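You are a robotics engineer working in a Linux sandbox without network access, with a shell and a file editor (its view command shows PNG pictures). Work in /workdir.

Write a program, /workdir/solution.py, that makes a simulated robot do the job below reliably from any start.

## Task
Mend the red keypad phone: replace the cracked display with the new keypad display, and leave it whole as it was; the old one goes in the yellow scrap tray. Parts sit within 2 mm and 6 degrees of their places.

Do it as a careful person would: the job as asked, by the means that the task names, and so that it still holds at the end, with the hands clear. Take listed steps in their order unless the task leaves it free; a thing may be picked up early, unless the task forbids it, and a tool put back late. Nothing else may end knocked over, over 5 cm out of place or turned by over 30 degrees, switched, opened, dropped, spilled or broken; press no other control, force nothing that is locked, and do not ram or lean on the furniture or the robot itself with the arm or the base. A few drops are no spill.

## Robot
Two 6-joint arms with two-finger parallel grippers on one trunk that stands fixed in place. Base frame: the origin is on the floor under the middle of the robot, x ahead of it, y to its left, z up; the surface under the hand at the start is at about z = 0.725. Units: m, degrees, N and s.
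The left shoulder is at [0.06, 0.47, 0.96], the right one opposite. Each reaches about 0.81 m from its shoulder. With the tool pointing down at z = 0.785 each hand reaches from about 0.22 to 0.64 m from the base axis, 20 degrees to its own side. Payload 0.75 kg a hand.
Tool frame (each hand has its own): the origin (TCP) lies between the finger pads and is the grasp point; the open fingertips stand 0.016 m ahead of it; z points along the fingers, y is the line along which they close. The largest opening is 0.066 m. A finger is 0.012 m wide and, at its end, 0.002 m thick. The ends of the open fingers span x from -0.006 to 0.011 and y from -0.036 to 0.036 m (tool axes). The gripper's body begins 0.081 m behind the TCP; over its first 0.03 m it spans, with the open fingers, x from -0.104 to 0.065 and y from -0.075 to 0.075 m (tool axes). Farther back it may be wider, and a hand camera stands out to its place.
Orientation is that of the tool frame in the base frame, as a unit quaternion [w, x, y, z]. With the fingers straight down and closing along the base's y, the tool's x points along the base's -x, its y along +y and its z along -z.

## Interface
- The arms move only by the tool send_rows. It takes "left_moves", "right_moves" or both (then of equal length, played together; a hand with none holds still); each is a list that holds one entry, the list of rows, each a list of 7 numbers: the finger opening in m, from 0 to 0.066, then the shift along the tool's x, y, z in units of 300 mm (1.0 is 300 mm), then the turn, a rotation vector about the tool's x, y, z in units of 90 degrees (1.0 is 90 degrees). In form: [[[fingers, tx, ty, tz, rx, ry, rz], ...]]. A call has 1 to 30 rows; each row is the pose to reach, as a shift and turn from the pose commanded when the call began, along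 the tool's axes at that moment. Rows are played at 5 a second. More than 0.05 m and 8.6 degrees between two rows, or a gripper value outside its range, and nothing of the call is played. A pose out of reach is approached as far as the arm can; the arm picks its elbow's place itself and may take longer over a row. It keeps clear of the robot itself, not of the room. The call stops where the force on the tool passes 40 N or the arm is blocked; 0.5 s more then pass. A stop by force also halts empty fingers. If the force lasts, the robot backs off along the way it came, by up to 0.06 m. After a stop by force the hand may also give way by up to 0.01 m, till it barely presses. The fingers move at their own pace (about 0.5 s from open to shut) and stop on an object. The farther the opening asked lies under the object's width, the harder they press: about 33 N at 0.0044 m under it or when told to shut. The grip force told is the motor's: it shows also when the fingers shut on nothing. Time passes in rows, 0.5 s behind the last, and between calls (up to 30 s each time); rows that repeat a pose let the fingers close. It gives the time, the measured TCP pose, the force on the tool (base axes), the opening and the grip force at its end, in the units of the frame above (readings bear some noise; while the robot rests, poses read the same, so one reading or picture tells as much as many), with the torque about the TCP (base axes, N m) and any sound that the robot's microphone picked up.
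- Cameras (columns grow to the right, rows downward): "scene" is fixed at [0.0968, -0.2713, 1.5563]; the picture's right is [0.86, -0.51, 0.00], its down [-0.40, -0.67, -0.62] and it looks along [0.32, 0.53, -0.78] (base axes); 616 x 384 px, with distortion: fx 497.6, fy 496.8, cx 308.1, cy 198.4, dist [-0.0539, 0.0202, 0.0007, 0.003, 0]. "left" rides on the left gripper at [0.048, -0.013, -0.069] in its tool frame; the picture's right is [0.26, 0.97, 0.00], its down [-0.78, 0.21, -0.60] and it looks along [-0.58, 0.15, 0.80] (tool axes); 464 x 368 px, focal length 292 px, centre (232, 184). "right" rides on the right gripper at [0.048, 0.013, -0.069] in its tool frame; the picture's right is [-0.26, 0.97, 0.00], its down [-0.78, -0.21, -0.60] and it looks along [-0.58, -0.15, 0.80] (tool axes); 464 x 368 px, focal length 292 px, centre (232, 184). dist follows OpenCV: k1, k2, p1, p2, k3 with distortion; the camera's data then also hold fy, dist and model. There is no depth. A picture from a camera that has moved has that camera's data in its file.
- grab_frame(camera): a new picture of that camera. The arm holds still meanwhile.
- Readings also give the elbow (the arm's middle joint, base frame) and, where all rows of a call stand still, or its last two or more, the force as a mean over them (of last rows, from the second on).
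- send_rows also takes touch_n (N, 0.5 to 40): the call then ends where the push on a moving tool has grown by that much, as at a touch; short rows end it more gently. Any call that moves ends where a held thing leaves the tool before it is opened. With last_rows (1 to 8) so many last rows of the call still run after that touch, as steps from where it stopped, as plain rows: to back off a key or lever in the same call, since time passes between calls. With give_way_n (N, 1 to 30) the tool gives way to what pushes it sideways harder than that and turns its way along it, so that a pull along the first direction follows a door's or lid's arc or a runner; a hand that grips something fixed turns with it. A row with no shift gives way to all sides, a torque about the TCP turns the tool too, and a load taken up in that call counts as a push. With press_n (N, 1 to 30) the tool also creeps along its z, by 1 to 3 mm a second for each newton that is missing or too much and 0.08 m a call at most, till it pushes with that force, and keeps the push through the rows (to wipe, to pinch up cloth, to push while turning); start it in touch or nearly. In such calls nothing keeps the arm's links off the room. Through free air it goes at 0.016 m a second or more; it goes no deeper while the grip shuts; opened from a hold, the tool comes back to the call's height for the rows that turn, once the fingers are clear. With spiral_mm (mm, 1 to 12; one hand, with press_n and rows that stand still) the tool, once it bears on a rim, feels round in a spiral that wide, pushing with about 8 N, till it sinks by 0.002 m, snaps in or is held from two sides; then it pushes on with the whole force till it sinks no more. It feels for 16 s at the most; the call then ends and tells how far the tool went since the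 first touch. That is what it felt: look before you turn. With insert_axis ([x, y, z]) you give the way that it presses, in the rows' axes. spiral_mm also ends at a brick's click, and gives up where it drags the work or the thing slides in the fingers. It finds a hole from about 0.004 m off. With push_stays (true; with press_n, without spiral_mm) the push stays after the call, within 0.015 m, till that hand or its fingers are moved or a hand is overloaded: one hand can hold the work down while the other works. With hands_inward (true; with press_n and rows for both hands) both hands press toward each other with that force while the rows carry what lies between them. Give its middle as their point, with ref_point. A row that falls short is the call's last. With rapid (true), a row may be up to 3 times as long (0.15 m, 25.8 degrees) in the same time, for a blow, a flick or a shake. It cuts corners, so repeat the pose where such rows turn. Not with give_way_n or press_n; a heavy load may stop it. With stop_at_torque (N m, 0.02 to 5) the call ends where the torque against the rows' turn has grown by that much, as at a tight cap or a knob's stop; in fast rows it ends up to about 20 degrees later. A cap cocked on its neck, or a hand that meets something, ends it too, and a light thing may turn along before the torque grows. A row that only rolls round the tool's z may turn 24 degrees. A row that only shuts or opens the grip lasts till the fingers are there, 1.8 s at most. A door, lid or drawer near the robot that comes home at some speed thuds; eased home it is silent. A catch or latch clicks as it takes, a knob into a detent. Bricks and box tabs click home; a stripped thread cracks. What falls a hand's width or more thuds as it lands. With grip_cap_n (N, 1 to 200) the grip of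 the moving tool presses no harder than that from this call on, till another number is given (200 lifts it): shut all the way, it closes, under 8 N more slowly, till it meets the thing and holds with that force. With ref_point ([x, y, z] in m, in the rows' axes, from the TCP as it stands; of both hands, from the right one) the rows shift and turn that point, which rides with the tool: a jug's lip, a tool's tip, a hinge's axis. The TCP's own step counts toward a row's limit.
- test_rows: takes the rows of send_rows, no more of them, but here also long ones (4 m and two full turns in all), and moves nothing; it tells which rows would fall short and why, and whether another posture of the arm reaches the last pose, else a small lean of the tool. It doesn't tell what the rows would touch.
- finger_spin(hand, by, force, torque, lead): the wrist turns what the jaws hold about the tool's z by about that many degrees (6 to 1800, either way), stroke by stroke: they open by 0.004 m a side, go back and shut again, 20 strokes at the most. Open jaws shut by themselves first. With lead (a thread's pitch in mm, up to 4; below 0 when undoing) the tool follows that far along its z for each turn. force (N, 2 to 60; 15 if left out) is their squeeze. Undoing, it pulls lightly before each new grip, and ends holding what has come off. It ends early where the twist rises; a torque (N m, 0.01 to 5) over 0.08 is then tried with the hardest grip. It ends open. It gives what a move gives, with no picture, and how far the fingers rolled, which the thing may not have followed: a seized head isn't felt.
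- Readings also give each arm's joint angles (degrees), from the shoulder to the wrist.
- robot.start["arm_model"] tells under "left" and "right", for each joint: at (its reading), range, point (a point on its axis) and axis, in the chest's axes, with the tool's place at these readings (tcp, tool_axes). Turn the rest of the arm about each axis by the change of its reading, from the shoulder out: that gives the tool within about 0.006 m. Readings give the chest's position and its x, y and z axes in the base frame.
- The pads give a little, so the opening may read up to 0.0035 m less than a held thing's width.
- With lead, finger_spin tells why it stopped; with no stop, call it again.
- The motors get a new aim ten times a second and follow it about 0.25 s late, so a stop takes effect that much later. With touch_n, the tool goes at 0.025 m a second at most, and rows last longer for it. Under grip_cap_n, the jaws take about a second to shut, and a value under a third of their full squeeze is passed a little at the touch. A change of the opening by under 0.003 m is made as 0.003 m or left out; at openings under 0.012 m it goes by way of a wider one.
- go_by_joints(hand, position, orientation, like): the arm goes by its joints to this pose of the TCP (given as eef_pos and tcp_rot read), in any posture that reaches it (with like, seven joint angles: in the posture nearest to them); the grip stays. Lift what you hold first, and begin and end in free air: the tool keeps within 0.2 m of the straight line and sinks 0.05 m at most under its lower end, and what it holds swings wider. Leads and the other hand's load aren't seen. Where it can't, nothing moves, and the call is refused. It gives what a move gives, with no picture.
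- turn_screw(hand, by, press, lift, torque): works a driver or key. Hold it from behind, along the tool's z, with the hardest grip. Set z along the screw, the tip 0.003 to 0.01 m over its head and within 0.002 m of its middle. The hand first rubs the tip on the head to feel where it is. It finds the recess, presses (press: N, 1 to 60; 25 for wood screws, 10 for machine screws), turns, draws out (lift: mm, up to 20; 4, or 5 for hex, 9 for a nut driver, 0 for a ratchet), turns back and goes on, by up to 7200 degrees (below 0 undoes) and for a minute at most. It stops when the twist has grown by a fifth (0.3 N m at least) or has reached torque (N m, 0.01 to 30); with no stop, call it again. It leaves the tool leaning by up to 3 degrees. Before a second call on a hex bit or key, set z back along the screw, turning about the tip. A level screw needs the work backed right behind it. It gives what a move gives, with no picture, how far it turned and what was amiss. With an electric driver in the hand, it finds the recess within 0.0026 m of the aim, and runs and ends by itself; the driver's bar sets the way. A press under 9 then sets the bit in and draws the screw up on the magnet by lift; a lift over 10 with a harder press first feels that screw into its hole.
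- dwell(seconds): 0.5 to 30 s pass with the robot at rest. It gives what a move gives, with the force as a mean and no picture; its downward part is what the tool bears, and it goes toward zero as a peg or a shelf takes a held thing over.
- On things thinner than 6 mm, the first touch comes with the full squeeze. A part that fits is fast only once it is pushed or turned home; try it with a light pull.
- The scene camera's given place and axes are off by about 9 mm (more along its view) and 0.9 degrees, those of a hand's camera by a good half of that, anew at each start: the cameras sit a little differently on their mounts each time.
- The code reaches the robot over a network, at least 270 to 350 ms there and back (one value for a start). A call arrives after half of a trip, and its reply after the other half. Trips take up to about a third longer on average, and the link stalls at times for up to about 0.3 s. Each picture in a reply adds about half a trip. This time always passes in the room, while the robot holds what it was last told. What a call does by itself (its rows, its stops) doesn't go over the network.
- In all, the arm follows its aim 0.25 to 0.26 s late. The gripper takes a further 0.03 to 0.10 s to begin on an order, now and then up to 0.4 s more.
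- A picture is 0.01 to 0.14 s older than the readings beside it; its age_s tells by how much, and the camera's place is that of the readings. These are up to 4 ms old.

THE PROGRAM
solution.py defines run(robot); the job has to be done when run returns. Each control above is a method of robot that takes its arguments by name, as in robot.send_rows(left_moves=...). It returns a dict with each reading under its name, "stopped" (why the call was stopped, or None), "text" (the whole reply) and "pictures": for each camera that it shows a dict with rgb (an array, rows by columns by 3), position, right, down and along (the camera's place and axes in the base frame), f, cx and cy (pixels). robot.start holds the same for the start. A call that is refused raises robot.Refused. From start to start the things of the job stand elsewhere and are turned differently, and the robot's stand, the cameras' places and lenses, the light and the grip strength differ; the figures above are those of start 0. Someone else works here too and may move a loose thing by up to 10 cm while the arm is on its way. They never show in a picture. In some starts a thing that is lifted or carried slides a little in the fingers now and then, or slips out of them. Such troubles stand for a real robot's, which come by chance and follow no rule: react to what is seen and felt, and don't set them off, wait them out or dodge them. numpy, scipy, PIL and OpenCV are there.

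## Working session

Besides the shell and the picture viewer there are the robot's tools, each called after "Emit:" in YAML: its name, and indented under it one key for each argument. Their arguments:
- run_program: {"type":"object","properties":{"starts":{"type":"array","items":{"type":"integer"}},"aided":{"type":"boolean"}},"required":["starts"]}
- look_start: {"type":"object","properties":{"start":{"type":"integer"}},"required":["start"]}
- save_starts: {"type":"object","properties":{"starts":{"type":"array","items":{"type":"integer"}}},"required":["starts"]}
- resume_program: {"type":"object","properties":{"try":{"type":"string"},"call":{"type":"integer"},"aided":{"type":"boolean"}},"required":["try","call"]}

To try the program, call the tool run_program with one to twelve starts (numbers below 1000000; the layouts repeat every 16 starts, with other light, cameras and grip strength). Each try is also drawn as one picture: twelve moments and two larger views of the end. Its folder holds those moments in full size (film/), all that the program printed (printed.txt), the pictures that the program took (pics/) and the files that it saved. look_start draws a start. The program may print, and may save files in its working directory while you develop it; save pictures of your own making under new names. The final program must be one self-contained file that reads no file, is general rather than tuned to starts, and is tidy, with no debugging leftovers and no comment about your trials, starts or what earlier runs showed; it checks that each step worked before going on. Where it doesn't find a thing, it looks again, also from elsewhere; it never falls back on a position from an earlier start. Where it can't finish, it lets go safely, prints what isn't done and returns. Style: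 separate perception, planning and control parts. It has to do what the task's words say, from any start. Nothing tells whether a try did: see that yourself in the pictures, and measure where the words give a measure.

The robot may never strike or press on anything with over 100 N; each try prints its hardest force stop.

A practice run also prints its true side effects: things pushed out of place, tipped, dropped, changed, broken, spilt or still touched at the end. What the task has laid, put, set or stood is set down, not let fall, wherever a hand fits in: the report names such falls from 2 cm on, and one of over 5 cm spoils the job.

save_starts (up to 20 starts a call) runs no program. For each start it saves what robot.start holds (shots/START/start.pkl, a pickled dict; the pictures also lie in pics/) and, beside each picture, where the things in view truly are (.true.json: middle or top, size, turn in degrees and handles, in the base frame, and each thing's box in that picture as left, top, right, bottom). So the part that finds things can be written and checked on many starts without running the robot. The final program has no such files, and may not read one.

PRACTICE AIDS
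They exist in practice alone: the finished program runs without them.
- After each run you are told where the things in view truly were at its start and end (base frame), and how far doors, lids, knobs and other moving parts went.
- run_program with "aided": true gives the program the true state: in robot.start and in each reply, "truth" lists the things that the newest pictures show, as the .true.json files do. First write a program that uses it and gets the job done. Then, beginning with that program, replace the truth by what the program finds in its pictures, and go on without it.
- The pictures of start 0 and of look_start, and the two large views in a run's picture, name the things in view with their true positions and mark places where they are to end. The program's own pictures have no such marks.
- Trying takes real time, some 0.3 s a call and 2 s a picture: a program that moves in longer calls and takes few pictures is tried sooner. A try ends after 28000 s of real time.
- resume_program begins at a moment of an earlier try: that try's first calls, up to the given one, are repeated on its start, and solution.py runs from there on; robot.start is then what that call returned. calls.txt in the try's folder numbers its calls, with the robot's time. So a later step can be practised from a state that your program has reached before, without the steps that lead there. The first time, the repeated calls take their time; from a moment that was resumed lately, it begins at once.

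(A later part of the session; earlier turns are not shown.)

```bash
cd /workdir; cat src/a_geom.py src/b_see.py
```

```text
import functools
import itertools

import cv2
import numpy as np
from scipy.spatial.transform import Rotation


# ---------------------------------------------------------------- geometry

def pose(rotation=None, position=(0.0, 0.0, 0.0)):
    m = np.eye(4)
    if rotation is not None:
        m[:3, :3] = rotation
    m[:3, 3] = position
    return m


def shift(x=0.0, y=0.0, z=0.0):
    return pose(None, (x, y, z))


def rotation_of(vector):
    return cv2.Rodrigues(np.array(vector, float))[0]


def vector_of(rotation):
    return Rotation.from_matrix(rotation).as_rotvec()


def turn(x=0.0, y=0.0, z=0.0):
    """A pure turn, given as a rotation vector in degrees."""
    return pose(rotation_of(np.radians([x, y, z])))


def inverse(m):
    return pose(m[:3, :3].T, -m[:3, :3].T @ m[:3, 3])


def to_pose(six):
    """Shift (mm) and rotation vector (degrees) as a pose."""
    return pose(rotation_of(np.radians(six[3:])), six[:3])


def to_six(m):
    return np.r_[m[:3, 3], np.degrees(vector_of(m[:3, :3]))]


def gap(a, b):
    """How far pose `a` is shifted (mm) and turned (degrees) from `b`, along the axes in which both are given."""
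    return np.r_[a[:3, 3] - b[:3, 3], np.degrees(vector_of(a[:3, :3] @ b[:3, :3].T))]


def offset(m, six):
    """The pose whose gap from `m` is `six`."""
    return pose(rotation_of(np.radians(six[3:])) @ m[:3, :3], m[:3, 3] + six[:3])


def between(a, b, most_shift, most_turn):
    """Poses in even steps from after `a` up to `b`."""
    way = to_six(inverse(a) @ b)
    count = int(max(np.linalg.norm(way[:3]) / most_shift, np.linalg.norm(way[3:]) / most_turn)) + 1
    return [a @ to_pose(way * (k + 1) / count) for k in range(count)]


def apply(m, points):
    return np.asarray(points, float) @ m[:3, :3].T + m[:3, 3]


def square_up(matrix):
    u, _, vt = np.linalg.svd(matrix)
    return u @ vt


def unit(v):
    return v / (np.linalg.norm(v, axis=-1, keepdims=True) + 1e-12)


def heading(m):
    return np.degrees(np.arctan2(m[1, 0], m[0, 0]))


def slant(m):
    return np.degrees(np.arccos(np.clip(m[2, 2], -1, 1)))


def least_squares(residuals, x, rounds=6):
    x = np.array(x, float)
    for _ in range(rounds):
        r = residuals(x)
        jac = np.array([(residuals(x + 1e-4 * e) - r) / 1e-4 for e in np.eye(len(x))]).T
        step = np.linalg.lstsq(jac, -r, rcond=None)[0]
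        x += step
        if np.abs(step).max() < 1e-3:
            break
    return x


TIP = shift(3.4, 0.0, 16.0)
FINGER_HALF, FINGER_THICK, WIDE_OPEN = 4.86, 2.25, 66.0


class Kinematics:
    """Pose of the point between the fingertips for six joint angles (degrees), and back."""

    def __init__(self, start, hand):
        model = start["arm_model"][hand]
        self.moving = [i for i, axis in enumerate(model["axis"]) if np.linalg.norm(axis) > 0.5]
        chest = np.array(start["chest position"])
        self.rest = np.array(model["at"])[self.moving]
        self.range = np.array(model["range"])[self.moving]
        self.points = (np.array(model["point"])[self.moving] + chest) * 1000
        self.axes = unit(np.array(model["axis"])[self.moving])
        self.tip = pose(square_up(np.array(model["tool_axes"]).T), (model["tcp"] + chest) * 1000) @ TIP
        self.shoulder = self.points[1]
        self.wrist = apply(inverse(self.tip), self.points[4])
        self.span = np.linalg.norm(self.points[2] - self.shoulder) + np.linalg.norm(self.points[4] - self.points[2])

    def chain(self, joints):
        """The fingertips' pose, and each joint's axis and a point on it."""
        m, axes, points = np.eye(4), [], []
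        for axis, point, angle in zip(self.axes, self.points, np.radians(joints - self.rest)):
            axes.append(m[:3, :3] @ axis)
            points.append(apply(m, point))
            r = rotation_of(axis * angle)
            m = m @ pose(r, point - r @ point)
        return m @ self.tip, np.array(axes), np.array(points)

    def forward(self, joints):
        return self.chain(joints)[0]

    def joints_for(self, target, near):
        joints = np.array(near, float)
        for _ in range(60):
            m, axes, points = self.chain(joints)
            miss = gap(target, m)
            if np.abs(miss).max() < 1e-4:
                break
            jac = np.vstack([np.radians(np.cross(axes, m[:3, 3] - points)).T, axes.T])
            step = np.linalg.solve(jac.T @ jac + 1e-4 * np.eye(6), jac.T @ miss)
            joints += step * min(1.0, 12.0 / np.abs(step).max())
        return joints

    def torques(self, joints, force):
        """The joints' torques (N m) for a force (N) at the fingertips."""
        tip, axes, points = self.chain(joints)
        return (axes * np.cross(tip[:3, 3] - points, force)).sum(1) / 1000

    def loads(self, joints):
        """How much of the arm's own weight (kg m) each joint bears."""
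        tip, axes, points = self.chain(joints)
        masses = ((0.7, points[2], 2), (0.8, points[4], 4), (1.0, apply(tip, (0, 0, -130)), 6))
        return sum((np.arange(6) < borne_by) * (axes * np.cross(place - points, (0, 0, -mass))).sum(1)
                   for mass, place, borne_by in masses) / 1000

    def spare_reach(self, target):
        return self.span - np.linalg.norm(apply(target, self.wrist) - self.shoulder)


# -------------------------------------------------------------- perception

BRIGHT = np.array([1.0, 1.0, 1.0]) / 3
RED = np.array([1.0, -0.5, -0.5])
GREEN = np.array([-0.5, 1.0, -0.5])
YELLOW = np.array([0.6, 0.2, -0.8])
BLUE_ON_GREEN = np.array([0.0, -1.0, 1.0])
STEEL = np.array([1.1, -0.425, -0.425])
STEEL_ON_BLUE = np.array([1.0, 0.0, -1.0])
ANY = np.zeros(3)


def contrast(step, tint):
    """How much a step in colour rises along `tint`; for the tint ANY, its size."""
    return np.where(tint.any(-1), (step * tint).sum(-1), 0.5 * np.linalg.norm(step, axis=-1))


class Edges:
    """Sample points of a thing's edges. Across each, toward the inside, the colour rises along `tint`."""

    def __init__(self, points, along, outward, tint):
        self.points = np.array(points, float)
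        self.along, self.outward, self.tint = (
            np.array(np.broadcast_to(a, self.points.shape), float) for a in (along, outward, tint))

    def __add__(self, other):
        return Edges(*(np.vstack([a, b]) for a, b in zip(self.fields(), other.fields())))

    def fields(self):
        return self.points, self.along, self.outward, self.tint

    def where(self, keep):
        return Edges(*(a[keep] for a in self.fields()))

    def untinted(self):
        return Edges(self.points, self.along, self.outward, ANY)

    def moved(self, m):
        r = m[:3, :3].T
        return Edges(apply(m, self.points), self.along @ r, self.outward @ r, self.tint)

    def faces(self, eye):
        return ((eye - self.points) * self.outward).sum(1) > 0

    def silhouette(self, eye, bottom):
        """The outline of an upright prism with this top: walls that face the eye show their foot."""
        points = self.points.copy()
        points[self.faces(eye), 2] = bottom
        return Edges(points, self.along, self.outward, self.tint)

    def not_behind(self, eye, low, high):
        """The edges that a box from `low` to `high` leaves in sight."""
        a, b = ((np.array(corner) - self.points) / (eye - self.points + 1e-9) for corner in (low, high))
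        return self.where(np.maximum(np.minimum(a, b).max(1), 0) > np.maximum(a, b).min(1))


def rectangle(x0, x1, half_width, z, tint, y=0.0, radius=1.5, spacing=1.3, sides=(0, 1, 2, 3)):
    """Edges of a level rectangle with round corners; its sides are numbered left, near, right, far."""
    corners = np.array([(x1 - radius, half_width - radius), (x0 + radius, half_width - radius),
                        (x0 + radius, radius - half_width), (x1 - radius, radius - half_width)]) + (0, y)
    points, angles = [], []
    for k in sides:
        side = corners[(k + 1) % 4] - corners[k]
        arc = int(radius * np.pi / 2 / spacing) if radius > 2 else 0
        count = max(2, int(np.linalg.norm(side) / spacing))
        points += [corners[k]] * arc + [corners[k] + side * (i + 0.5) / count for i in range(count)]
        angles += [k + (i + 0.5) / arc for i in range(arc)] + [k + 1] * count
    angles = np.array(angles) * np.pi / 2
    outward = np.c_[np.cos(angles), np.sin(angles), np.zeros(len(angles))]
    return Edges(np.c_[points, np.full(len(points), z)] + radius * outward, np.cross((0, 0, 1), outward), outward, tint)


def block(x0, x1, half_width, z0, z1):
    return np.array([(x, y, z) for z in (z0, z1) for x in (x0, x1) for y in (-half_width, half_width)], float)


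def finger_edges(opening):
    edges = None
    back = np.linspace(2, 34, 24)[:, None]
    for side in (-1, 1):
        y = side * (opening / 2 - 0.1)
        far, near = np.array([-0.357, side * 0.1, -1]), np.array([0.207, side * 0.427, -1])
        end = np.linspace(-3.4, 3.4, 10)[:, None] * (1, 0, 0) + (0, y, 0)
        finger = (Edges(end, (1, 0, 0), (0, 0, 1), -BRIGHT)
                  + Edges((-FINGER_HALF, y, 0) + back * far, far, (-1, 0, 0), -BRIGHT)
                  + Edges((FINGER_HALF, y + side * FINGER_THICK, 0) + back * near, near, (1, 0, 0), -BRIGHT))
        edges = finger if edges is None else edges + finger
    return edges


def finger_corners(opening, side, length):
    """Corners of one finger from its end to `length` behind it."""
    return np.array([(x + slope * t, side * (opening / 2 + depth + flare * t), -t)
                     for t in (0, length) for x, slope in ((-FINGER_HALF, -0.36), (FINGER_HALF, 0.21))
                     for depth, flare in ((0, 0.1), (FINGER_THICK, 0.43))])


class Match:
    """A fitted pose (thing to camera), and how much of the thing's outline bears it out."""

    def __init__(self, found, seen, share, whole):
        self.pose, self.seen, self.share, self.whole = found, seen, share, whole

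    def good(self, least=0.6):
        return self.seen >= 50 and self.share >= least


class View:
    """One picture."""

    def __init__(self, picture):
        self.image = cv2.GaussianBlur(picture["rgb"].astype(np.float32), (0, 0), 0.7)
        self.focal = picture["f"]
        self.centre = np.array([picture["cx"], picture["cy"]]) - 0.5
        self.barrel = picture["dist"][0] if "dist" in picture else 0.0
        self.camera = pose(square_up(np.array([picture["right"], picture["down"], picture["along"]]).T),
                           np.array(picture["position"]) * 1000)
        self.hidden = np.ones(self.image.shape[:2], np.uint8)
        self.hidden[3:-3, 3:-3] = 0

    def project(self, points):
        flat = points[..., :2] / np.maximum(points[..., 2:], 1.0)
        return flat * (1 + self.barrel * np.minimum((flat ** 2).sum(-1, keepdims=True), 1)) * self.focal + self.centre

    @staticmethod
    def sample(image, pixels, kind=cv2.INTER_LINEAR):
        grid = np.clip(pixels.reshape(len(pixels), -1, 2), -9, 9999).astype(np.float32)
        values = cv2.remap(image, grid, None, kind, borderMode=cv2.BORDER_REPLICATE)
        return values.reshape(pixels.shape[:-1] + image.shape[2:])

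    def shadow_of(self, points, margin=3):
        mask = np.zeros_like(self.hidden)
        hull = cv2.convexHull(np.clip(self.project(points), -4000, 4000).round().astype(np.int32))
        cv2.fillConvexPoly(mask, hull, 1)
        return cv2.dilate(mask, np.ones((2 * margin + 1, 2 * margin + 1)))

    def hide_fingers(self, mount, opening):
        for side in (-1, 1):
            self.hidden |= self.shadow_of(apply(mount, finger_corners(opening, side, 55)))

    def normals(self, edges):
        """Pixels of edges given in the camera's frame, and their outward normals in the picture."""
        pixels = self.project(edges.points)
        along = unit(self.project(edges.points + 0.1 * edges.along) - pixels)
        normals = along[:, ::-1] * (1, -1)
        outward = self.project(edges.points + 0.1 * edges.outward) - pixels
        return pixels, normals * np.where((normals * outward).sum(1) < 0, -1, 1)[:, None]

    def search(self, edges, reach, weakest=5.0):
        """For each edge point: where the picture's edge lies, if one is found within `reach` pixels."""
        pixels, normals = self.normals(edges)
        spots = np.arange(-reach - 1, reach + 1.01, 0.25)
        lines = pixels[:, None] + spots[:, None] * normals[:, None]
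        profile = self.sample(self.image, lines)
        blocked = self.sample(self.hidden, lines[:, 4:-4], cv2.INTER_NEAREST) > 0
        spots, drop = spots[4:-4], np.where(blocked, 0, contrast(profile[:, :-8] - profile[:, 8:], edges.tint[:, None]))
        best = (drop * (1 - 0.4 * (spots / reach) ** 2)).argmax(1)
        peak = drop[np.arange(len(drop)), best]
        weight = np.clip(drop - 0.7 * peak[:, None], 0, None) * (np.abs(spots - spots[best][:, None]) < 2)
        offset = (weight * spots).sum(1) / (weight.sum(1) + 1e-9)
        middle = len(spots) // 2
        seen = ~blocked[:, max(middle - 6, 0):middle + 7].any(1)
        found = seen & (peak > weakest) & (best > 0) & (best < len(spots) - 1)
        return pixels + offset[:, None] * normals, normals, seen, found

    def fit(self, model, guess, sigma, reaches=(8, 5, 3, 3), start=None):
        """Fits the edges model(eye). `sigma` tells how far (mm, degrees, in the thing's axes) `guess` may be off."""
        m = guess if start is None else start
        prior = np.diag(1 / np.array(sigma, float) ** 2)
        for reach in reaches:
            edges = model(inverse(m)[:3, 3])
            targets, normals, seen, found = self.search(edges.moved(m), reach)
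            scale = max(0.45, reach / 6)
            for _ in range(5):
                points = apply(m, edges.points)
                miss = ((self.project(points) - targets) * normals).sum(1)
                depth = np.maximum(points[:, 2:], 1.0)
                slope = np.c_[normals, -(normals * points[:, :2] / depth).sum(1)] * self.focal / depth @ m[:3, :3]
                jac = np.c_[slope, np.radians(np.cross(edges.points, slope))]
                weight = found / (1 + (miss / scale) ** 2) / (3 * scale) ** 2
                info = jac.T @ (jac * weight[:, None]) + prior
                m = m @ to_pose(-np.linalg.solve(info, jac.T @ (weight * miss) + prior @ to_six(inverse(guess) @ m)))
        good = int((found & (np.abs(miss) < 1.0)).sum())
        self.fits = getattr(self, "fits", []) + [(edges, m, seen, found, miss)]  #DEV
        self.spread = np.sqrt(np.diag(np.linalg.inv(info)))  #DEV
        return Match(m, good, good / max(seen.sum(), 1), good / len(seen))

    def scan(self, model, guess, spans, spacing, width=2.0):
        """The shift of `guess` (along the thing's axes) at which its edges stand out best, to about `width` pixels."""
        axes = [np.arange(-int(s / spacing), int(s / spacing) + 1) * spacing for s in spans]
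        shifts = np.stack(np.meshgrid(*axes, indexing="ij"), -1).reshape(-1, 3)
        edges = model(inverse(guess)[:3, 3]).moved(guess)
        image = cv2.GaussianBlur(self.image, (0, 0), width * 0.7)
        step = width * self.normals(edges)[1]
        pixels = self.project(edges.points + (shifts @ guess[:3, :3].T)[:, None])
        drop = contrast(self.sample(image, pixels - step) - self.sample(image, pixels + step), edges.tint)
        scores = (np.tanh(drop / 25) * (self.sample(self.hidden, pixels, cv2.INTER_NEAREST) == 0)).mean(1)
        return guess @ shift(*shifts[scores.argmax()])

    def sweep(self, model, frame, span, cell, count=4):
        """Likely poses, with their scores, of a thing that lies turned any way within `span` of the origin of `frame`."""
        size, border = 2 * int(span / cell) + 1, int(100 / cell)
        axis = (np.arange(size + 2 * border) - size // 2 - border) * cell
        grid = np.stack(np.meshgrid(axis, axis, [0.0], indexing="ij"), -1)[:, :, 0]
        blurred = cv2.GaussianBlur(self.image, (0, 0), 0.5 * cell * self.focal / np.linalg.norm(frame[:3, 3]))
        blurred[self.hidden > 0] = np.nan

        @functools.lru_cache(None)
        def plan(z, tint):
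            colours = self.sample(blurred, self.project(apply(frame, grid + (0, 0, z))))
            return colours @ np.float32(tint) / 20 if any(tint) else colours / 60

        def beside(point, tint):
            i, j = np.round(point[:2] / cell).astype(int) + border
            return plan(2 * round(point[2] / 2), tuple(tint))[i:i + size, j:j + size]

        yaws = np.arange(0, 360, 6)
        scores = np.zeros((len(yaws), size, size), np.float32)
        for score, yaw in zip(scores, yaws):
            edges = model(inverse(frame @ turn(z=yaw))[:3, 3]).moved(turn(z=yaw))
            edges = edges.where(np.linspace(0, len(edges.points) - 1, 70).astype(int))
            for point, out, tint in zip(edges.points, 1.2 * cell * edges.outward, edges.tint):
                drop = beside(point - out, tint) - beside(point + out, tint)
                drop = drop if tint.any() else np.linalg.norm(drop, axis=2)
                score += np.where(np.isnan(drop), 0, np.clip(drop, -1, 1)) / 70
        likely = []
        for _ in range(count):
            k, i, j = np.unravel_index(scores.argmax(), scores.shape)
            likely.append((frame @ shift(axis[i + border], axis[j + border]) @ turn(z=yaws[k]), scores[k, i, j]))
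            scores[np.arange(k - 5, k + 6) % len(yaws), max(i - 5, 0):i + 6, max(j - 5, 0):j + 6] = -1
        return likely


def find_mount(view, nominal, opening):
    """Pose of the fingertips in the camera's frame, from the fingers' own outline."""
    edges = finger_edges(opening)
    start = view.scan(lambda eye: edges, nominal, (14, 12, 16), 1.5, 3.0)
    return view.fit(lambda eye: edges, nominal, (6, 6, 8, 0.4, 0.4, 0.4), (10, 6, 4, 3, 3), start=start)


class Bearings:
    """Where the fingertips truly are on the bench (origin: on the mat under the phone's middle).

    The joints read wrong by nearly constant angles. These and the bench's place are fitted
    to all sightings of the vice; what the last sighting leaves over is carried along.
    """

    def __init__(self, kin, bench):
        self.kin, self.first = kin, bench
        self.values = np.zeros(12)
        self.bench = bench
        self.sightings = []

    def add(self, joints, tip):
        self.sightings = [s for s in self.sightings if np.abs(s[0] - joints).max() > 3][-14:] + [(joints, tip)]
        loose = np.array([1.2, 1.0, 1.0, 1.0, 3.0, 3.0, 20, 20, 6, 0.4, 0.4, 4])

        def residuals(x):
            into = inverse(self.first @ to_pose(x[6:]))
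            misses = [to_six(inverse(t) @ into @ self.kin.forward(q + x[:6])) / (0.8, 0.8, 0.8, 0.2, 0.2, 0.2)
                      for q, t in self.sightings]
            return np.r_[np.concatenate(misses), x / loose]

        self.values = least_squares(residuals, self.values, 3)
        self.bench = self.kin.forward(joints + self.values[:6]) @ inverse(tip)

    def follow(self, moved):
        """Takes the bench's frame along with a vice that has moved."""
        self.first, self.bench = self.first @ to_pose(self.values[6:]) @ moved, self.bench @ moved
        self.values[6:] = 0
        self.sightings = [(joints, inverse(moved) @ tip) for joints, tip in self.sightings]

    def tip(self, joints):
        return inverse(self.bench) @ self.kin.forward(joints + self.values[:6])

    def joints_for(self, tip, near):
        return self.kin.joints_for(self.bench @ tip, near + self.values[:6]) - self.values[:6]
```

```bash
cd /workdir; cat src/b_parts.py src/b_plan.py src/c_arm.py
```

```text
# The shapes of the things, in mm. Those of the phone's parts are given as they sit on the bench.

VICE = rectangle(-79.88, 79.88, 41.87, 11.45, BLUE_ON_GREEN, radius=6.3, spacing=2.0)
JAWS = rectangle(-68.4, 68.4, 17.0, 23.35, STEEL_ON_BLUE, radius=1.0)
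BODY_HALF, BODY_FLANK = 23.85, 24.8
BODY = rectangle(-55.55, 55.55, BODY_HALF, 27.05, GREEN, radius=7.0, spacing=2.0)


def bench_edges(eye, closed=False):
    """The vice with the phone's body in it; a cover on the phone hides the body."""
    vice = VICE.silhouette(eye, 0.0).not_behind(eye, (-58, -26, 19), (58, 26, 36))
    jaws = JAWS.where((np.abs(JAWS.points[:, 0]) > 58) & ~JAWS.faces(eye))
    edges = (vice.not_behind(eye, (-70, -19, 12), (70, 19, 25))
             + jaws.not_behind(eye, (-56.5, -25, 19), (56.5, 25, 36 if closed else 29)))
    if closed:
        return edges
    body = BODY.where(np.abs(BODY.points[:, 1]) > 18).silhouette(eye, 20.0)
    return edges + body.not_behind(eye, (-52, -21, 28), (50, 21, 34))


class Thing:
    """A loose thing: an upright outline with marks on top. Its own frame lies under its middle."""

    def __init__(self, name, middle, bottom, size, outline, marks, hollow=False):
        self.name, self.size, self.hollow = name, np.array(size, float), hollow
        self.seat = shift(middle, 0.0, bottom)
        self.outline, self.marks = outline.moved(inverse(self.seat)), marks.moved(inverse(self.seat))
        self.corners = block(-size[0] / 2, size[0] / 2, size[1] / 2, 0.0, size[2])

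    def edges(self, eye):
        return self.outline.silhouette(eye, 0.0) + self.marks

    def plain_edges(self, eye):
        """The edges as they show on a ground of any colour."""
        return self.outline.silhouette(eye, 0.0).untinted() + (self.marks.untinted() if self.hollow else self.marks)


class Part(Thing):
    """A part of the phone.

    The fingers' lowest corner grips it `foot` above its underside. It goes into a pocket (`slide` 1)
    or over a step (-1) that is `depth` high. One that snaps home is pressed at `rails` to either side.
    """

    def __init__(self, *shape, foot, slide, depth, tilt, rails=None):
        super().__init__(*shape, hollow=rails is not None)
        self.foot, self.slide, self.depth, self.tilt, self.rails = foot, slide, depth, tilt, rails


def display(name):
    marks = (rectangle(4.6, 44.65, 15.87, 31.75, BRIGHT)
             + rectangle(-4.1, 0.5, 7.0, 28.8, -GREEN, radius=0.8, spacing=0.8, sides=(0, 1, 2)))
    outline = rectangle(0.9, 47.1, 18.1, 31.6, -GREEN, spacing=2.0)
    return Part(name, 24.0, 26.9, (46, 36, 4.9), outline.where(off_tab(outline, 8)), marks,
                foot=2.3, slide=1, depth=1.45, tilt=3.0)


def bezel():
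    marks = (rectangle(4.36, 44.9, 15.9, 32.2, -STEEL)
             + rectangle(-6.9, -2.0, 10.1, 29.6, STEEL, radius=0.8, spacing=0.8, sides=(0, 1, 2)))
    outline = rectangle(-1.75, 49.85, 20.8, 32.7, STEEL)
    return Part("bezel", 24.0, 29.0, (51.6, 41.6, 3.7), outline.where(off_tab(outline, 11)), marks,
                foot=0.3, slide=-1, depth=2.8, tilt=3.0, rails=18.4)


def keys():
    marks = (rectangle(-19.75, -9.17, 5.05, 36.0, RED, y=-10.7) + rectangle(-19.75, -9.17, 5.05, 35.9, GREEN, y=10.7)
             + rectangle(-46.3, -22.0, 15.7, 36.1, BRIGHT, sides=(0, 1, 2)))
    outline = rectangle(-50.6, -6.0, 19.0, 33.0, RED, sides=(0, 1, 2))
    return Part("keypad with the key board", -29.5, 26.9, (43, 38, 9.1), outline, marks,
                foot=2.1, slide=1, depth=1.45, tilt=3.0)


def cover():
    marks = (rectangle(3.7, 45.1, 16.4, 35.2, -RED, radius=2.0, spacing=1.8)
             + rectangle(-47.3, -7.6, 16.9, 35.2, -RED, radius=2.0, spacing=1.8))
    outline = rectangle(-55.8, 55.8, 23.9, 35.2, RED, radius=7.2, spacing=1.8)
    return Part("cover", 0.0, 27.0, (111.8, 48, 8.2), outline, marks,
                foot=2.5, slide=-1, depth=1.35, tilt=2.0, rails=20.3)


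def off_tab(outline, half_width):
    """Which points of an outline lie clear of a tab at its near end."""
    return (outline.outward[:, 0] > -0.5) | (np.abs(outline.points[:, 1]) > half_width)


COVER, KEYS, BEZEL = cover(), keys(), bezel()
OLD_DISPLAY, NEW_DISPLAY = display("cracked display"), display("new display")
TRAY_RIM = rectangle(-55, 55, 42.5, 22.0, YELLOW, radius=8.0)
TRAY = Thing("scrap tray", 0.0, 0.0, (110, 85, 22), TRAY_RIM, TRAY_RIM.where(slice(0)))


def phone_edges(eye):
    """The closed phone in its vice."""
    cover_edges = COVER.edges(eye - COVER.seat[:3, 3]).moved(COVER.seat)
    return bench_edges(eye, closed=True) + cover_edges + KEYS.marks.moved(KEYS.seat)


def find_near(view, thing, guess, sigma, spans):
    """The match of a thing within `spans` of `guess` (camera frame), or None."""
    for model, least in ((thing.edges, 0.6), (thing.plain_edges, 0.75)):
        match = view.fit(model, guess, sigma, (6, 4, 3, 3), start=view.scan(model, guess, spans, 1.0))
        if match.good(least):
            if least > 0.6: log('      PLAIN')  #DEV
            return match
    return None


# ---------------------------------------------------------------- planning

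class Trouble(Exception):
    """A step did not work out."""


MAT = np.array([(-108.0, -228.0), (108.0, 232.0)])
PADS = [np.array([(-18, -112), (18, -78)])] + [
    np.array([(x - 15, y - 13), (x + 15, y + 13)]) for x in (-50, 50) for y in (100, 185)]
TRAY_INSIDE, TRAY_FLOOR = np.array([52.0, 39.5]), 4.0
GRIPPER_HEEL = np.array([(-107.4, y, -97.0) for y in (-75, 75)])
STAND_FRONT, STAND_TOP = 210.0, 836.0
WORKING_POSTURE = np.array([45.0, 20.0, 80.0, -20.0, 50.0, -130.0])
LEANS = range(-12, 37, 3)


def hand_pose(lean, yaw=0.0):
    """Fingers down and leaning ahead, with the camera on the far side."""
    return turn(z=yaw) @ turn(y=-lean) @ turn(x=180)


def level(m):
    return pose(None, m[:3, 3]) @ turn(z=heading(m))


def in_phone(where):
    return bool(abs(where[0, 3]) < 60 and abs(where[1, 3]) < 30 and where[2, 3] > 20)


def in_tray(where, tray):
    return (np.abs((inverse(tray) @ where)[:2, 3]) < TRAY_INSIDE - 12).all()


def corner_heights(part, where):
    """How far the corners of a part stand above its place in the phone: the near two, then the far two."""
    return apply(inverse(part.seat) @ where, part.corners[:4])[:, 2]


def height_over_seat(part, where, flush=0.0):
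    """How far a part's highest corner stands above `flush`; infinite unless the part is lined up with its place."""
    off = np.abs(to_six(inverse(part.seat) @ where))
    return (corner_heights(part, where) - flush).max() if off[:2].max() < 1.5 and off[5] < 4 else np.inf


def box_round(points, margin=0.0):
    return np.array([points[:, :2].min(0) - margin, points[:, :2].max(0) + margin])


def overlap(a, b):
    return (a[0] < b[1]).all() and (b[0] < a[1]).all()


def room_for(thing, where):
    """Boxes on the mat that a thing needs: for itself with its tab, and for the fingers that grip it."""
    length, width = thing.size[:2] / 2
    return (box_round(apply(where, block(-length - 3, length + 3, width + 3, 0, 0))),
            box_round(apply(where, block(-18, 12, width + 12, 0, 0))))


def stand_clearance(tip):
    heel = apply(tip, GRIPPER_HEEL)
    return np.maximum(heel[:, 0] - STAND_FRONT, heel[:, 2] - STAND_TOP).min()


class Grip:
    """How a hand holds a part: `tip` is the pose of the fingertips in the part's frame."""

    def __init__(self, hand, part, lean, yaw):
        self.hand, self.lean = hand, lean
        self.tip = shift(z=part.foot + FINGER_HALF * abs(np.sin(np.radians(lean)))) @ hand_pose(lean, yaw)

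    def on(self, where):
        """The pose of the fingertips on a part that lies at `where`."""
        return (level(where) if slant(where) < 2.5 else where) @ self.tip


class Planner:
    """Chooses hands, grips and places. All poses are in the bench's frame."""

    def __init__(self, hands, places):
        self.hands, self.places = hands, places
        self.mat = shift()
        self.note = ()  #DEV

    @staticmethod
    def strain(hand, tip):
        """A cost that grows as a pose nears the end of the arm's reach or the robot's own stand."""
        tip = hand.bearings.bench @ tip
        spare, clear = hand.arm.kin.spare_reach(tip), stand_clearance(tip)
        if spare < 8 or clear < 0 or tip[0, 0] < 0:
            return np.inf
        return max(0, 55 - spare) ** 2 / 80 + max(0, 20 - clear) ** 2 / 40

    @staticmethod
    def reaches(hand, tip, margin):
        kin = hand.arm.kin
        joints = hand.bearings.joints_for(tip, WORKING_POSTURE)
        arrives = np.abs(to_six(inverse(tip) @ hand.bearings.tip(joints))).max() < 0.1
        within = (joints > kin.range[:, 0] + margin).all() and (joints < kin.range[:, 1] - margin).all()
        return arrives and within and stand_clearance(kin.forward(joints)) > 4

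    def cheapest(self, options, margin=4.0):
        """Of options (cost, hand, fingertip poses, result), the result of the cheapest that keeps the joints `margin` off their stops."""
        ranked = [(cost + (0 if hand.at_work else 6) + max(self.strain(hand, tip) for tip in tips), hand, tips, result)
                  for cost, hand, tips, result in options]
        for cost, hand, tips, result in sorted(ranked, key=lambda option: option[0])[:60]:
            if cost < np.inf and all(self.reaches(hand, tip, margin) for tip in tips):
                self.note = ('cost %.1f' % cost, hand.name, 'spare', [int(hand.arm.kin.spare_reach(hand.bearings.bench @ t)) for t in tips], 'clear', [int(stand_clearance(hand.bearings.bench @ t)) for t in tips])  #DEV
                return result
        return None

    def grips(self, part, where):
        """The grips, with their costs, in which a part can be taken from where it is."""
        for hand, lean, yaw in itertools.product(self.hands, LEANS, (0, 180)):
            grip = Grip(hand, part, lean, yaw)
            if self.strain(hand, where @ grip.tip) < np.inf:
                yield (lean - 10) ** 2 / 40, grip

    def free_spots(self, part):
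        """Free places on the mat, with their costs."""
        onto_mat = inverse(self.mat)
        rooms = [room_for(thing, onto_mat @ where) for thing, where in self.places.items()
                 if thing is not part and not in_phone(where)]
        solid = PADS + [box_round(apply(onto_mat, VICE.points))] + [body for body, _ in rooms]
        crowding = part.size[0] / 9
        for x, y in itertools.product(range(-80, 81, 10), range(-207, 209, 5)):
            body, fingers = room_for(part, shift(x, y))
            if ((body[0] >= MAT[0]).all() and (body[1] <= MAT[1]).all()
                    and not any(overlap(body, box) or overlap(fingers, box) for box in solid)
                    and not any(overlap(body, box) for _, box in rooms)):
                yield np.hypot(x, y) / 25 + (crowding if y < 0 else 0), self.mat @ shift(x, y)

    @staticmethod
    def at_seat(part, tip):
        return [part.seat @ tip, part.seat @ turn(y=part.tilt) @ tip]

    def parking(self, part, where):
        """A grip, and a spot on the mat from which the part can later be taken where it has to go."""
        onward = self.scrapping if part is OLD_DISPLAY else self.fitting
        back = in_phone(where) and part is not OLD_DISPLAY
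        grips, spots = list(self.grips(part, where)), list(self.free_spots(part))
        while True:
            plan = self.cheapest(
                (cost + far, grip.hand, [where @ grip.tip, spot @ grip.tip] + back * self.at_seat(part, grip.tip), (grip, spot))
                for cost, grip in grips for far, spot in spots)
            note = self.note  #DEV
            if plan is None or onward(part, plan[1]):
                self.note = note  #DEV
                return plan
            spots = [(far, spot) for far, spot in spots if np.linalg.norm((spot - plan[1])[:2, 3]) > 30]

    def fitting(self, part, where):
        """A grip in which a part can be both taken and fitted."""
        return self.cheapest((cost, grip.hand, [where @ grip.tip] + self.at_seat(part, grip.tip), grip)
                             for cost, grip in self.grips(part, where))

    def tray_poses(self, part, tip):
        """Poses, with their costs, in which a part held so stands on the tray's floor with the fingers clear of its rim."""
        tray = self.places[TRAY]
        fingers = np.vstack([apply(tip, finger_corners(part.size[1] + 6, side, 20)) for side in (-1, 1)])
        for yaw, pitch in itertools.product(range(-180, 180, 12), (0, 8, 16)):
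            turned = turn(z=yaw) @ turn(y=-pitch * np.sign(tip[0, 0]))
            low, high = box_round(apply(turned, np.vstack([part.corners, fingers])))
            margin = (TRAY_INSIDE - (high - low) / 2).min()
            lift = TRAY_FLOOR - apply(turned, part.corners)[:, 2].min()
            yield pitch / 2 + max(0, 8 - margin), tray @ shift(*(-(low + high) / 2), lift) @ turned

    def scrapping(self, part, where):
        """A grip in which a part can be both taken and laid in the tray."""
        return self.cheapest((cost + more, grip.hand, [where @ grip.tip, place @ grip.tip], grip)
                             for cost, grip in self.grips(part, where) for more, place in self.tray_poses(part, grip.tip))

    def place_in_tray(self, part, hand):
        tip = inverse(hand.grasp)
        return self.cheapest(((cost, hand, [place @ tip], place) for cost, place in self.tray_poses(part, tip)), 1.5)

    def viewpoint(self, hand, point, distance):
        """A pose from which the hand's camera sees a point ahead of the fingers."""
        ahead, back = -heading(hand.bearings.bench), shift(0.47 * distance - 5, 0, -distance)
        poses = (((lean - 20) ** 2 / 60 + abs(yaw) / 8, shift(*point) @ hand_pose(lean, ahead + yaw) @ back)
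                 for lean in range(5, 61, 5) for yaw in range(-60, 61, 15))
        return self.cheapest((cost, hand, [tip], tip) for cost, tip in poses)


# ----------------------------------------------------------------- control

class Arm:
    """Moves one arm in the frame of its own readings, making up for its soft joints.

    A joint hangs off its command by as much as its load makes it sag, and its friction
    lets it follow only once the command is a further way (the slack) beyond that.
    """

    SAG = np.array([0.0, 1.15, 1.1, 4.0, 1.2, 0.0])  # degrees for each kg m
    SLACK = np.array([0.3, 0.19, 0.44, 0.17, 0.14, 0.31])  # degrees
    LOADED_SLACK = np.array([0.0, 0.56, 0.0, 0.0, 0.0, 0.0])  # degrees for each kg m
    STIFFNESS = np.array([1.0, 4.1, 3.0, 0.6, 1.6, 0.5])  # N m for each degree

    def __init__(self, robot, name):
        self.robot, self.name = robot, name
        self.kin = Kinematics(robot.start, name)
        self.fingers = WIDE_OPEN
        self.snaps = 0
        self.take_reading(robot.start)
        self.command, self.doubt = self.tip, 10.0
        self.rest()

    def rest(self):
        self.aim, self.sense = self.joints, np.zeros(6)

    def take_reading(self, reply):
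        w, x, y, z = reply[self.name + "_tcp_rot"]
        tool = pose(Rotation.from_quat([x, y, z, w]).as_matrix(), np.array(reply[self.name + "_eef_pos"]) * 1000)
        self.tip = tool @ TIP
        self.joints = self.kin.joints_for(self.tip, np.array(reply[self.name + "_joint angles"])[self.kin.moving])
        self.opening = reply[self.name + "_opening"] * 1000
        self.snaps += any(line.startswith("heard") and "snap" in line for line in reply["text"].splitlines())
        self.force = np.array(reply[self.name + "_ft_force"]); self.reply = reply  #DEV
        if extra(reply) and reply["time_s"] > 0: log('      TEXT', extra(reply))  #DEV

    def call(self, control, **arguments):
        try:
            reply = control(**arguments)
        except self.robot.Refused as refusal:
            raise Trouble(f"a move was refused ({refusal})") from refusal
        self.take_reading(reply)
        return reply

    def command_for(self, joints, sense=0.0, force=(0.0, 0.0, 0.0)):
        """The pose to command for the joints to reach these angles, each moving the way that `sense` tells."""
        loads = self.kin.loads(joints)
        slack = self.SLACK + self.LOADED_SLACK * np.abs(loads)
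        push = self.kin.torques(joints, force) / self.STIFFNESS
        return self.kin.forward(joints - self.SAG * loads + sense * slack + push)

    def play(self, tips, **options):
        """Commands these poses of the fingertips, one to a row; a step too long for a row is split."""
        steps = []
        for last, tip in zip([self.command] + tips, tips):
            steps += between(last, tip, 40.0, 7.0)
        while steps:
            back = TIP @ inverse(self.command)
            sixes = [to_six(back @ tip @ inverse(TIP)) for tip in steps[:30]]
            rows = [[self.fingers / 1000, *(six[:3] / 300).tolist(), *(six[3:] / 90).tolist()] for six in sixes]
            reply = self.call(self.robot.send_rows, **{self.name + "_moves": [rows]}, **options)
            self.command, steps = steps[len(rows) - 1], steps[len(rows):]
            if not self.check(reply):
                return False
        return True

    def check(self, reply):
        """Whether a move went its whole way. Only a thing that is let go of may end it early."""
        if not reply["stopped"] and "out of reach" not in reply["text"]:
            return True
        self.command, self.doubt = self.command_for(self.joints), 10.0
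        self.rest()
        if self.fingers > 0 and "left the tool" in reply["text"]:
            return False
        raise Trouble(f"a move ended early ({reply['stopped'] or 'out of reach'})")

    def set_fingers(self, opening, **options):
        self.fingers = min(float(opening), WIDE_OPEN)
        self.play([self.command] * 3, **options)

    def relax(self):
        """Takes off whatever the arm pushes with."""
        self.play([self.command_for(self.joints)] * 2)
        self.rest()

    def jump(self, tip, like):
        """Goes through free air by the joints, into the posture nearest to `like`."""
        tool = tip @ inverse(TIP)
        x, y, z, w = Rotation.from_matrix(tool[:3, :3]).as_quat().tolist()
        reply = self.call(self.robot.go_by_joints, hand=self.name, position=(tool[:3, 3] / 1000).tolist(),
                          orientation=[w, x, y, z], like=np.insert(like, 2, 0.0).tolist())
        self.command, self.doubt = tip, 0.1
        self.rest()
        self.check(reply)

    def move(self, goals, pace, free):
        """Goes in straight lines through sets of joint angles and ends with every joint in the middle of its slack.

        What a move that ends in free air misses by tells how far the commanded pose is mistaken.
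        """
        last, tips = self.joints, []
        for goal in goals:
            for step in between(self.kin.forward(last), self.kin.forward(goal), pace, 4.5):
                joints = self.kin.joints_for(step, last)
                tips.append(self.command_for(joints, np.clip((joints - last) / 0.04, -1, 1)))
                last = joints
            tips.append(tips[-1])
        whole = self.play(tips + [self.command_for(last)])
        self.rest()
        if free and whole:
            miss = to_six(inverse(self.kin.forward(last)) @ self.tip)
            gain, most = self.doubt / (1 + self.doubt), 2 * (1 + self.doubt)
            self.command = self.command @ to_pose(gain * np.clip(miss, -most, most))
            self.doubt = gain + 0.02

    def approach(self, joints):
        """Comes to joint angles anew from behind and above, since a joint that hardly moves ends anywhere in its slack.

        The way back in is gone by the joints, which is more exact than rows are.
        """
        tip = self.kin.forward(joints)
        outward = unit(apply(tip, self.kin.wrist) - self.kin.shoulder)
        self.move([self.kin.joints_for(shift(*((0, 0, 3) - 2.5 * outward)) @ tip, joints)], 8.0, True)
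        for sense in (np.clip((joints - self.joints) / 0.04, -1, 1), 0.0):
            self.jump(self.command_for(joints, sense), joints)

    def trace(self, path, forces):
        """Goes through a path of joint angles while it pushes with the given forces (N, base axes)."""
        tips = []
        for joints, force in zip(path, forces):
            self.sense = np.clip(self.sense + (joints - self.aim) / 0.04, -1, 1)
            self.aim = joints
            tips.append(self.command_for(joints, self.sense, force))
        self.play(tips)
```

```bash
cd /workdir; cat src/c_hand.py
```

```text
TABLE_HEIGHT = 727.0
TRAVEL_HEIGHT = 45.0
HOVER = 16.0
GRIP_TOLERANCE = np.array([1.8, 1.2, 0.4, 0.6, 1.2, 0.7])
RETIRED_POSTURE = np.array([20.0, 0.0, 100.0, 0.0, 80.0, 20.0])
FIRST_TOUCH, SQUEEZE = 5.0, 25.0
RESTING = (4, 4, 3, 1.5, 1.5, 4)
IN_FINGERS = (3, 1.5, 3, 3, 6, 1.5)


class Hand:
    """An arm with its camera: looks at things and handles them, in the bench's frame."""

    def __init__(self, robot, name):
        self.robot, self.name = robot, name
        self.arm = Arm(robot, name)
        self.mount = inverse(View(robot.start["pictures"][name]).camera) @ self.arm.tip
        self.bearings = None
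        self.at_work = self.calibrated = False
        self.held = self.grasp = None
        self.trim = 0.0  # how much higher to grip, as failed grips have shown

    # Looking

    def tip(self):
        return self.bearings.tip(self.arm.joints)

    def camera(self):
        return self.tip() @ inverse(self.mount)

    def snapshot(self):
        return dev_picture(self)  #DEV
        return View(self.robot.grab_frame(camera=self.name)["pictures"][self.name])

    def picture(self, of=None):
        """A view in which the fingers, and whatever else they hold than the thing looked for, are marked as in the way."""
        view = self.snapshot()
        view.hide_fingers(self.mount, self.arm.opening)
        if self.held and self.held is not of:
            view.hidden |= view.shadow_of(apply(self.mount @ self.grasp, self.held.corners * (1.2, 1, 1)))
        return view

    def calibrate(self):
        """Finds, once, how the camera sits on the hand. Tells whether that is known."""
        if not self.calibrated:
            view = self.snapshot()
            match = find_mount(view, self.mount, self.arm.opening)
            log('   mount', to_six(inverse(self.mount) @ match.pose), '%.2f %d' % (match.share, match.seen), view.spread); dev_save(view)  #DEV
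            if match.share > 0.7:
                self.mount, self.calibrated = match.pose, True
        return self.calibrated

    def find_bench(self, closed):
        """The pose of the vice, which may be some centimetres from where the bearings put it, or None."""
        view, model = self.picture(), phone_edges if closed else bench_edges
        expected = inverse(self.camera())
        starts = [expected] + [m for m, _ in view.sweep(model, expected, 110, 2.0)]
        starts = [m @ turn(z=yaw) for m in starts for yaw in (0, 180)
                  if closed or (inverse(expected) @ m @ turn(z=yaw))[0, 0] > 0]
        matches = [view.fit(model, m, (20, 20, 20, 5, 5, 5), (16, 10, 6, 4, 3, 3)) for m in starts]
        match = max(matches, key=lambda m: m.seen * m.share)
        log('   bench', to_six(inverse(expected) @ match.pose), '%.2f %d' % (match.share, match.seen), sorted(int(m.seen * m.share) for m in matches)); view.fit(model, match.pose, (1,) * 6, (3,)); view.fits = view.fits[-1:]; dev_save(view)  #DEV
        return self.camera() @ match.pose if match.share > 0.7 and match.seen > 120 else None

    def take_bearings(self, tip):
        """Notes that the fingertips are seen to be at `tip`."""
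        if not self.bearings.sightings:
            bench = level(self.arm.tip @ inverse(tip))
            self.bearings = Bearings(self.arm.kin, shift(z=TABLE_HEIGHT - bench[2, 3]) @ bench)
        self.bearings.add(self.arm.joints, tip)

    def measure(self, thing, guess, sigma, spans):
        """The pose of a thing near `guess`, or None. Over the phone the same picture corrects the bearings."""
        view = self.picture(thing)
        bench = inverse(self.camera())
        match = find_near(view, thing, bench @ guess, sigma, spans)
        if match is None: dev_save(view); log('   ', view.name, thing.name[:7], 'NOT SEEN')  #DEV
        if match is None:
            return None
        note = '%.2f %d' % (match.share, match.seen)  #DEV
        if (np.abs(self.tip()[:2, 3]) < (70, 40)).all():
            view.hidden |= view.shadow_of(apply(match.pose, thing.corners * (1.1, 1, 1)))
            vice = view.fit(bench_edges, bench, (2, 2, 2, 0.5, 0.5, 0.5))
            if vice.share < 0.8:
                vice = view.fit(bench_edges, bench, (4, 4, 3, 1, 1, 1), start=view.scan(bench_edges, bench, (9, 9, 0), 1.0))
            note += ' / %.2f %d dpred %s' % (vice.share, vice.seen, (inverse(vice.pose) @ self.mount)[:3, 3] - self.tip()[:3, 3])  #DEV
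            if vice.share < 0.6:
                dev_save(view); log('    vice', note)  #DEV
                raise Trouble("the vice is not where it was")
            if vice.good():
                self.take_bearings(inverse(vice.pose) @ self.mount)
        dev_save(view); found = self.camera() @ match.pose  #DEV
        log('   ', view.name, thing.name[:7], 'off' if in_phone(found) else 'at', to_six(inverse(thing.seat) @ found if in_phone(found) else found), note)  #DEV
        return self.camera() @ match.pose

    def see(self, thing, guess, span=5):
        where = self.measure(thing, guess, RESTING, (span, span, 0))
        if where is None:
            raise Trouble(f"the {thing.name} is not where it was expected")
        return where

    def see_held(self):
        """Measures anew how the held part sits in the fingers, and returns its pose."""
        self.check_hold()
        where = self.measure(self.held, self.tip() @ self.grasp, IN_FINGERS, (7, 1, 4))
        if where is None:
            raise Trouble(f"the {self.held.name} is not seen in the fingers")
        self.grasp = inverse(self.tip()) @ where
        log('        grasp', to_six(inverse(self.grasp) @ turn(x=180)), 'op %.1f' % self.arm.opening, 'F', self.arm.force)  #DEV
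        return where

    def holds(self):
        return self.held is not None and -4.5 < self.arm.opening - self.held.size[1] < 1.5

    def check_hold(self):
        if not self.holds():
            raise Trouble(f"the fingers do not hold the {self.held.name}")

    # Moving

    def move(self, *tips, pace=20.0, free=True):
        self.arm.move([self.bearings.joints_for(tip, self.arm.joints) for tip in tips], pace, free)

    def trace(self, steps):
        """Goes through steps of a fingertip pose and a force to push with."""
        path = [self.bearings.joints_for(tip, self.arm.joints) for tip, _ in steps]
        self.arm.trace(path, [self.bearings.bench[:3, :3] @ force for _, force in steps])

    def lowest(self, tip):
        """The height of the lowest point of the fingers and of what they hold, with the fingertips at `tip`."""
        points = block(-FINGER_HALF, FINGER_HALF, self.arm.opening / 2, 0.0, 0.0)
        if self.held:
            points = np.vstack([points, apply(self.grasp, self.held.corners)])
        return apply(tip, points)[:, 2].min()

    def rise(self, height=TRAVEL_HEIGHT, pace=8.0):
        """Goes straight up till the fingers and what they hold are at a height."""
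        goal = shift(z=height - self.lowest(self.tip())) @ self.tip()
        for _ in range(5):
            if self.lowest(self.tip()) > height - 3:
                return
            self.move(goal, pace=pace)
            log('        rise', gap(self.tip(), goal))  #DEV
        raise Trouble(f"the {self.name} hand does not come up")

    def travel(self, tip):
        """Goes, clear of all on the mat, to a pose or to over it."""
        self.rise()
        goal = shift(z=max(0.0, TRAVEL_HEIGHT - self.lowest(tip))) @ tip
        self.move(goal)
        log('        travel', gap(self.tip(), goal))  #DEV

    def settle(self, tip, tolerance, tries=6):
        """Moves till the fingertips are within `tolerance` (mm and degrees, bench axes) of a pose, or held up."""
        aim, held_up = tip, 0
        for count in range(tries):
            self.arm.approach(self.bearings.joints_for(aim, self.arm.joints))
            miss = gap(self.tip(), tip)
            log('        settle', count, miss)  #DEV
            held_up = held_up + 1 if miss[2] > 2.5 else 0
            if (np.abs(miss) < tolerance).all() or held_up == 2:
                break
            aim = offset(aim, -np.clip(miss, -1.5, 1.5) / (count + 2))

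    def go_and_look(self, tip):
        """Goes to a viewpoint, with the fingers wide open."""
        if not self.at_work:
            joints = self.bearings.joints_for(shift(z=40) @ tip, WORKING_POSTURE)
            self.arm.jump(self.arm.kin.forward(joints), joints)
            self.at_work = True
        self.rise()
        self.arm.fingers = WIDE_OPEN
        self.travel(tip)

    def retire(self, ahead=340.0, aside=0.8):
        """Goes up and aside, out of the other arm's way."""
        kin = self.arm.kin
        if self.at_work:
            self.rise(110.0, pace=20.0)
        tip = shift(ahead, aside * kin.shoulder[1], kin.shoulder[2] + 20) @ turn(y=180)
        self.arm.jump(tip, kin.joints_for(tip, RETIRED_POSTURE))
        self.at_work = False

    # Handling

    def hover(self, part, where, grip):
        """Brings the open fingers over a part that lies near `where`; returns its pose."""
        self.rise()
        self.arm.fingers = min(part.size[1] + (18 if in_phone(where) else 11), WIDE_OPEN)
        self.travel(shift(z=HOVER) @ grip.on(where))
        where = self.see(part, where, 20)
        off = np.abs(gap(self.tip(), shift(z=HOVER) @ grip.on(where)))
        if off[:3].max() > 6 or off[3:].max() > 4:
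            self.move(shift(z=HOVER) @ grip.on(where), pace=10.0)
            where = self.see(part, where, 20)
        return where

    def take(self, part, where, grip):
        """Grips the part over which the hand hovers, and lifts it."""
        self.settle(shift(z=part.size[2] + 2) @ grip.on(where), (2, 1.8, 2, 1, 1, 1))
        where = self.see(part, where)
        for _ in range(4):
            self.settle(shift(z=self.trim) @ grip.on(where), GRIP_TOLERANCE, tries=8)
            where = self.see(part, where)
            off = (np.abs(gap(self.tip(), shift(z=self.trim) @ grip.on(where))) / GRIP_TOLERANCE).max()
            if off < 1.3 or off > 6:
                break
        if off > 3:
            raise Trouble(f"the fingers do not get round the {part.name}")
        self.held, self.grasp = part, inverse(self.tip()) @ where
        log('        before', to_six(inverse(self.grasp) @ turn(x=180)))  #DEV
        self.squeeze()
        if not self.holds():
            self.trim = np.clip(self.trim + 0.4 * np.sign(self.arm.opening - part.size[1]), -0.8, 1.2)
            raise Trouble(f"the fingers shut beside the {part.name}")
        gripped = self.tip()
        self.move(shift(z=13) @ gripped, pace=3.0, free=False)
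        log('        lift', gap(self.tip(), gripped), self.arm.force)  #DEV
        if gap(self.tip(), gripped)[2] < 3:
            self.let_go()
            if part.rails and in_phone(where):
                self.pry(part, where, grip)
            raise Trouble(f"the {part.name} does not come off")
        self.rise(self.lowest(gripped) + 13, pace=3.0)
        self.see_held()

    def squeeze(self):
        for force in (FIRST_TOUCH, SQUEEZE):
            self.arm.set_fingers(0, grip_cap_n=force)

    def pry(self, part, where, grip):
        """Loosens a wedged part: pinches one side of it against the far side of the phone's body and rolls that side up."""
        def at(side, roll):
            return (shift(part.seat[0, 3], -side * BODY_HALF, BODY_FLANK - part.foot) @ turn(x=side * roll)
                    @ shift(y=side * (BODY_HALF + part.size[1] / 2) / 2) @ grip.tip)

        side = max((-1, 1), key=lambda side: self.arm.kin.spare_reach(self.bearings.bench @ at(side, 12)))
        self.arm.fingers = WIDE_OPEN
        for height, tolerance in ((12, 2.0), (0, (1.8, 0.8, 0.5, 1, 1, 1))):
            self.see(part, where, 10)
            self.settle(shift(z=height) @ at(side, 6), tolerance)
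        self.squeeze()
        try:
            self.move(at(side, 12), pace=1.5, free=False)
        finally:
            self.arm.set_fingers(WIDE_OPEN)

    def let_go(self):
        """Opens the fingers and lifts them off the part; returns where it should lie."""
        part, where = self.held, self.tip() @ self.grasp
        if self.holds():
            self.arm.relax()
        self.held = None
        self.arm.set_fingers(part.size[1] + 7)
        self.rise(self.lowest(self.tip()) + HOVER, pace=5.0)
        return where

    def carry(self, place):
        """Brings the held part over a place."""
        self.travel(place @ inverse(self.grasp))
        self.see_held()

    def set_down(self, place):
        """Lowers the held part from over `place` till it rests there, and lets go."""
        tip = place @ inverse(self.grasp)
        self.settle(shift(z=10) @ tip, (2, 1.5, 2, 1, 1, 1), tries=2)
        self.move(shift(z=3) @ tip, pace=4.0, free=False)
        for depth in (1, 3, 5, 7):
            self.move(shift(z=-depth) @ tip, pace=2.0, free=False)
            log('        down', gap(self.tip(), tip), self.arm.force)  #DEV
            if gap(self.tip(), tip)[2] > 1.5 - depth:
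                break
        part, where = self.held, self.let_go()
        return shift(z=apply(where, part.corners)[:, 2].min() - where[2, 3]) @ level(where)

    def insert(self, flush):
        """Works the held part into its place in the phone, far end first, and lets go.

        It is set down tilted and short of its place, swept from side to side till that end
        drops between the walls, slid home and laid flat.
        """
        part = self.held
        short, home = -1.6 * part.slide, 0.4 * part.slide
        down, along = np.array([0.0, 0.0, -1.0]), np.array([part.slide, 0.0, 0.0])

        def at(x, y=0.0, z=0.0, pitch=part.tilt, yaw=0.0):
            rise = part.size[0] / 2 * np.sin(np.radians(pitch))
            return part.seat @ shift(x, y, z + rise) @ turn(y=pitch, z=yaw) @ inverse(self.grasp)

        self.travel(at(short, z=part.depth + 8))
        self.see_held()
        for _ in range(4):
            self.move(at(short, z=part.depth + 8), pace=8.0)
            self.see_held()
            self.settle(at(short, z=part.depth + 3), (1.0, 1.0, 1.2, 0.5, 0.7, 0.35))
            self.see_held()
            self.trace([(at(short, z=z), down * 2 * (z < 0.1)) for z in np.linspace(part.depth + 2, 0, 6)]
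                       + [(at(short, y), down * 2.5) for y in 1.8 * np.sin(np.arange(1, 13) * np.pi / 6)]
                       + [(at(x), down * 2.5 + along) for x in (short / 2, 0, home, home)])
            heights = corner_heights(part, self.see_held()) - flush
            log('      tilted', heights)  #DEV
            if heights[2:].max() < 0.6 * part.depth:
                break
        pitches = np.r_[np.linspace(part.tilt, 0, 13)[1:], np.zeros(5)]
        self.trace([(at(home, 0.5 * np.sin(i * np.pi / 2), 0.0, pitch, 0.4 * np.sin(i * np.pi / 3)), down * 4 + along)
                    for i, pitch in enumerate(pitches)])
        log('      flat', corner_heights(part, self.see_held()) - flush)  #DEV
        return self.let_go()

    def press(self, part, where, grip):
        """Pushes a part home with a fingertip on each of its sides. Tells whether it snapped."""
        corner = np.clip(grip.lean / 4, -1, 1) * FINGER_HALF * grip.tip[0, 0]
        touch = level(where) @ shift(corner, 0, part.size[2] - part.foot) @ grip.tip
        self.arm.fingers = 2 * part.rails - FINGER_THICK
        self.move(shift(z=10) @ touch)
        self.settle(shift(z=3.5) @ touch, (1.5, 0.8, 1.5, 0.7, 1.5, 1.5))
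        snaps = self.arm.snaps
        self.trace([(shift(z=z) @ touch, np.zeros(3)) for z in (2, 1, 0)])
        for force in (8, 14, 19, 24, 28):
            self.trace([(shift(z=-0.6) @ touch, np.array([0, 0, -force * share])) for share in (0.8, 1, 1)])
            log('      press', force, self.arm.force, gap(self.tip(), touch))  #DEV
            if self.arm.snaps > snaps:
                break
        self.rise(self.lowest(touch) + HOVER, pace=5.0)
        return self.arm.snaps > snaps
```

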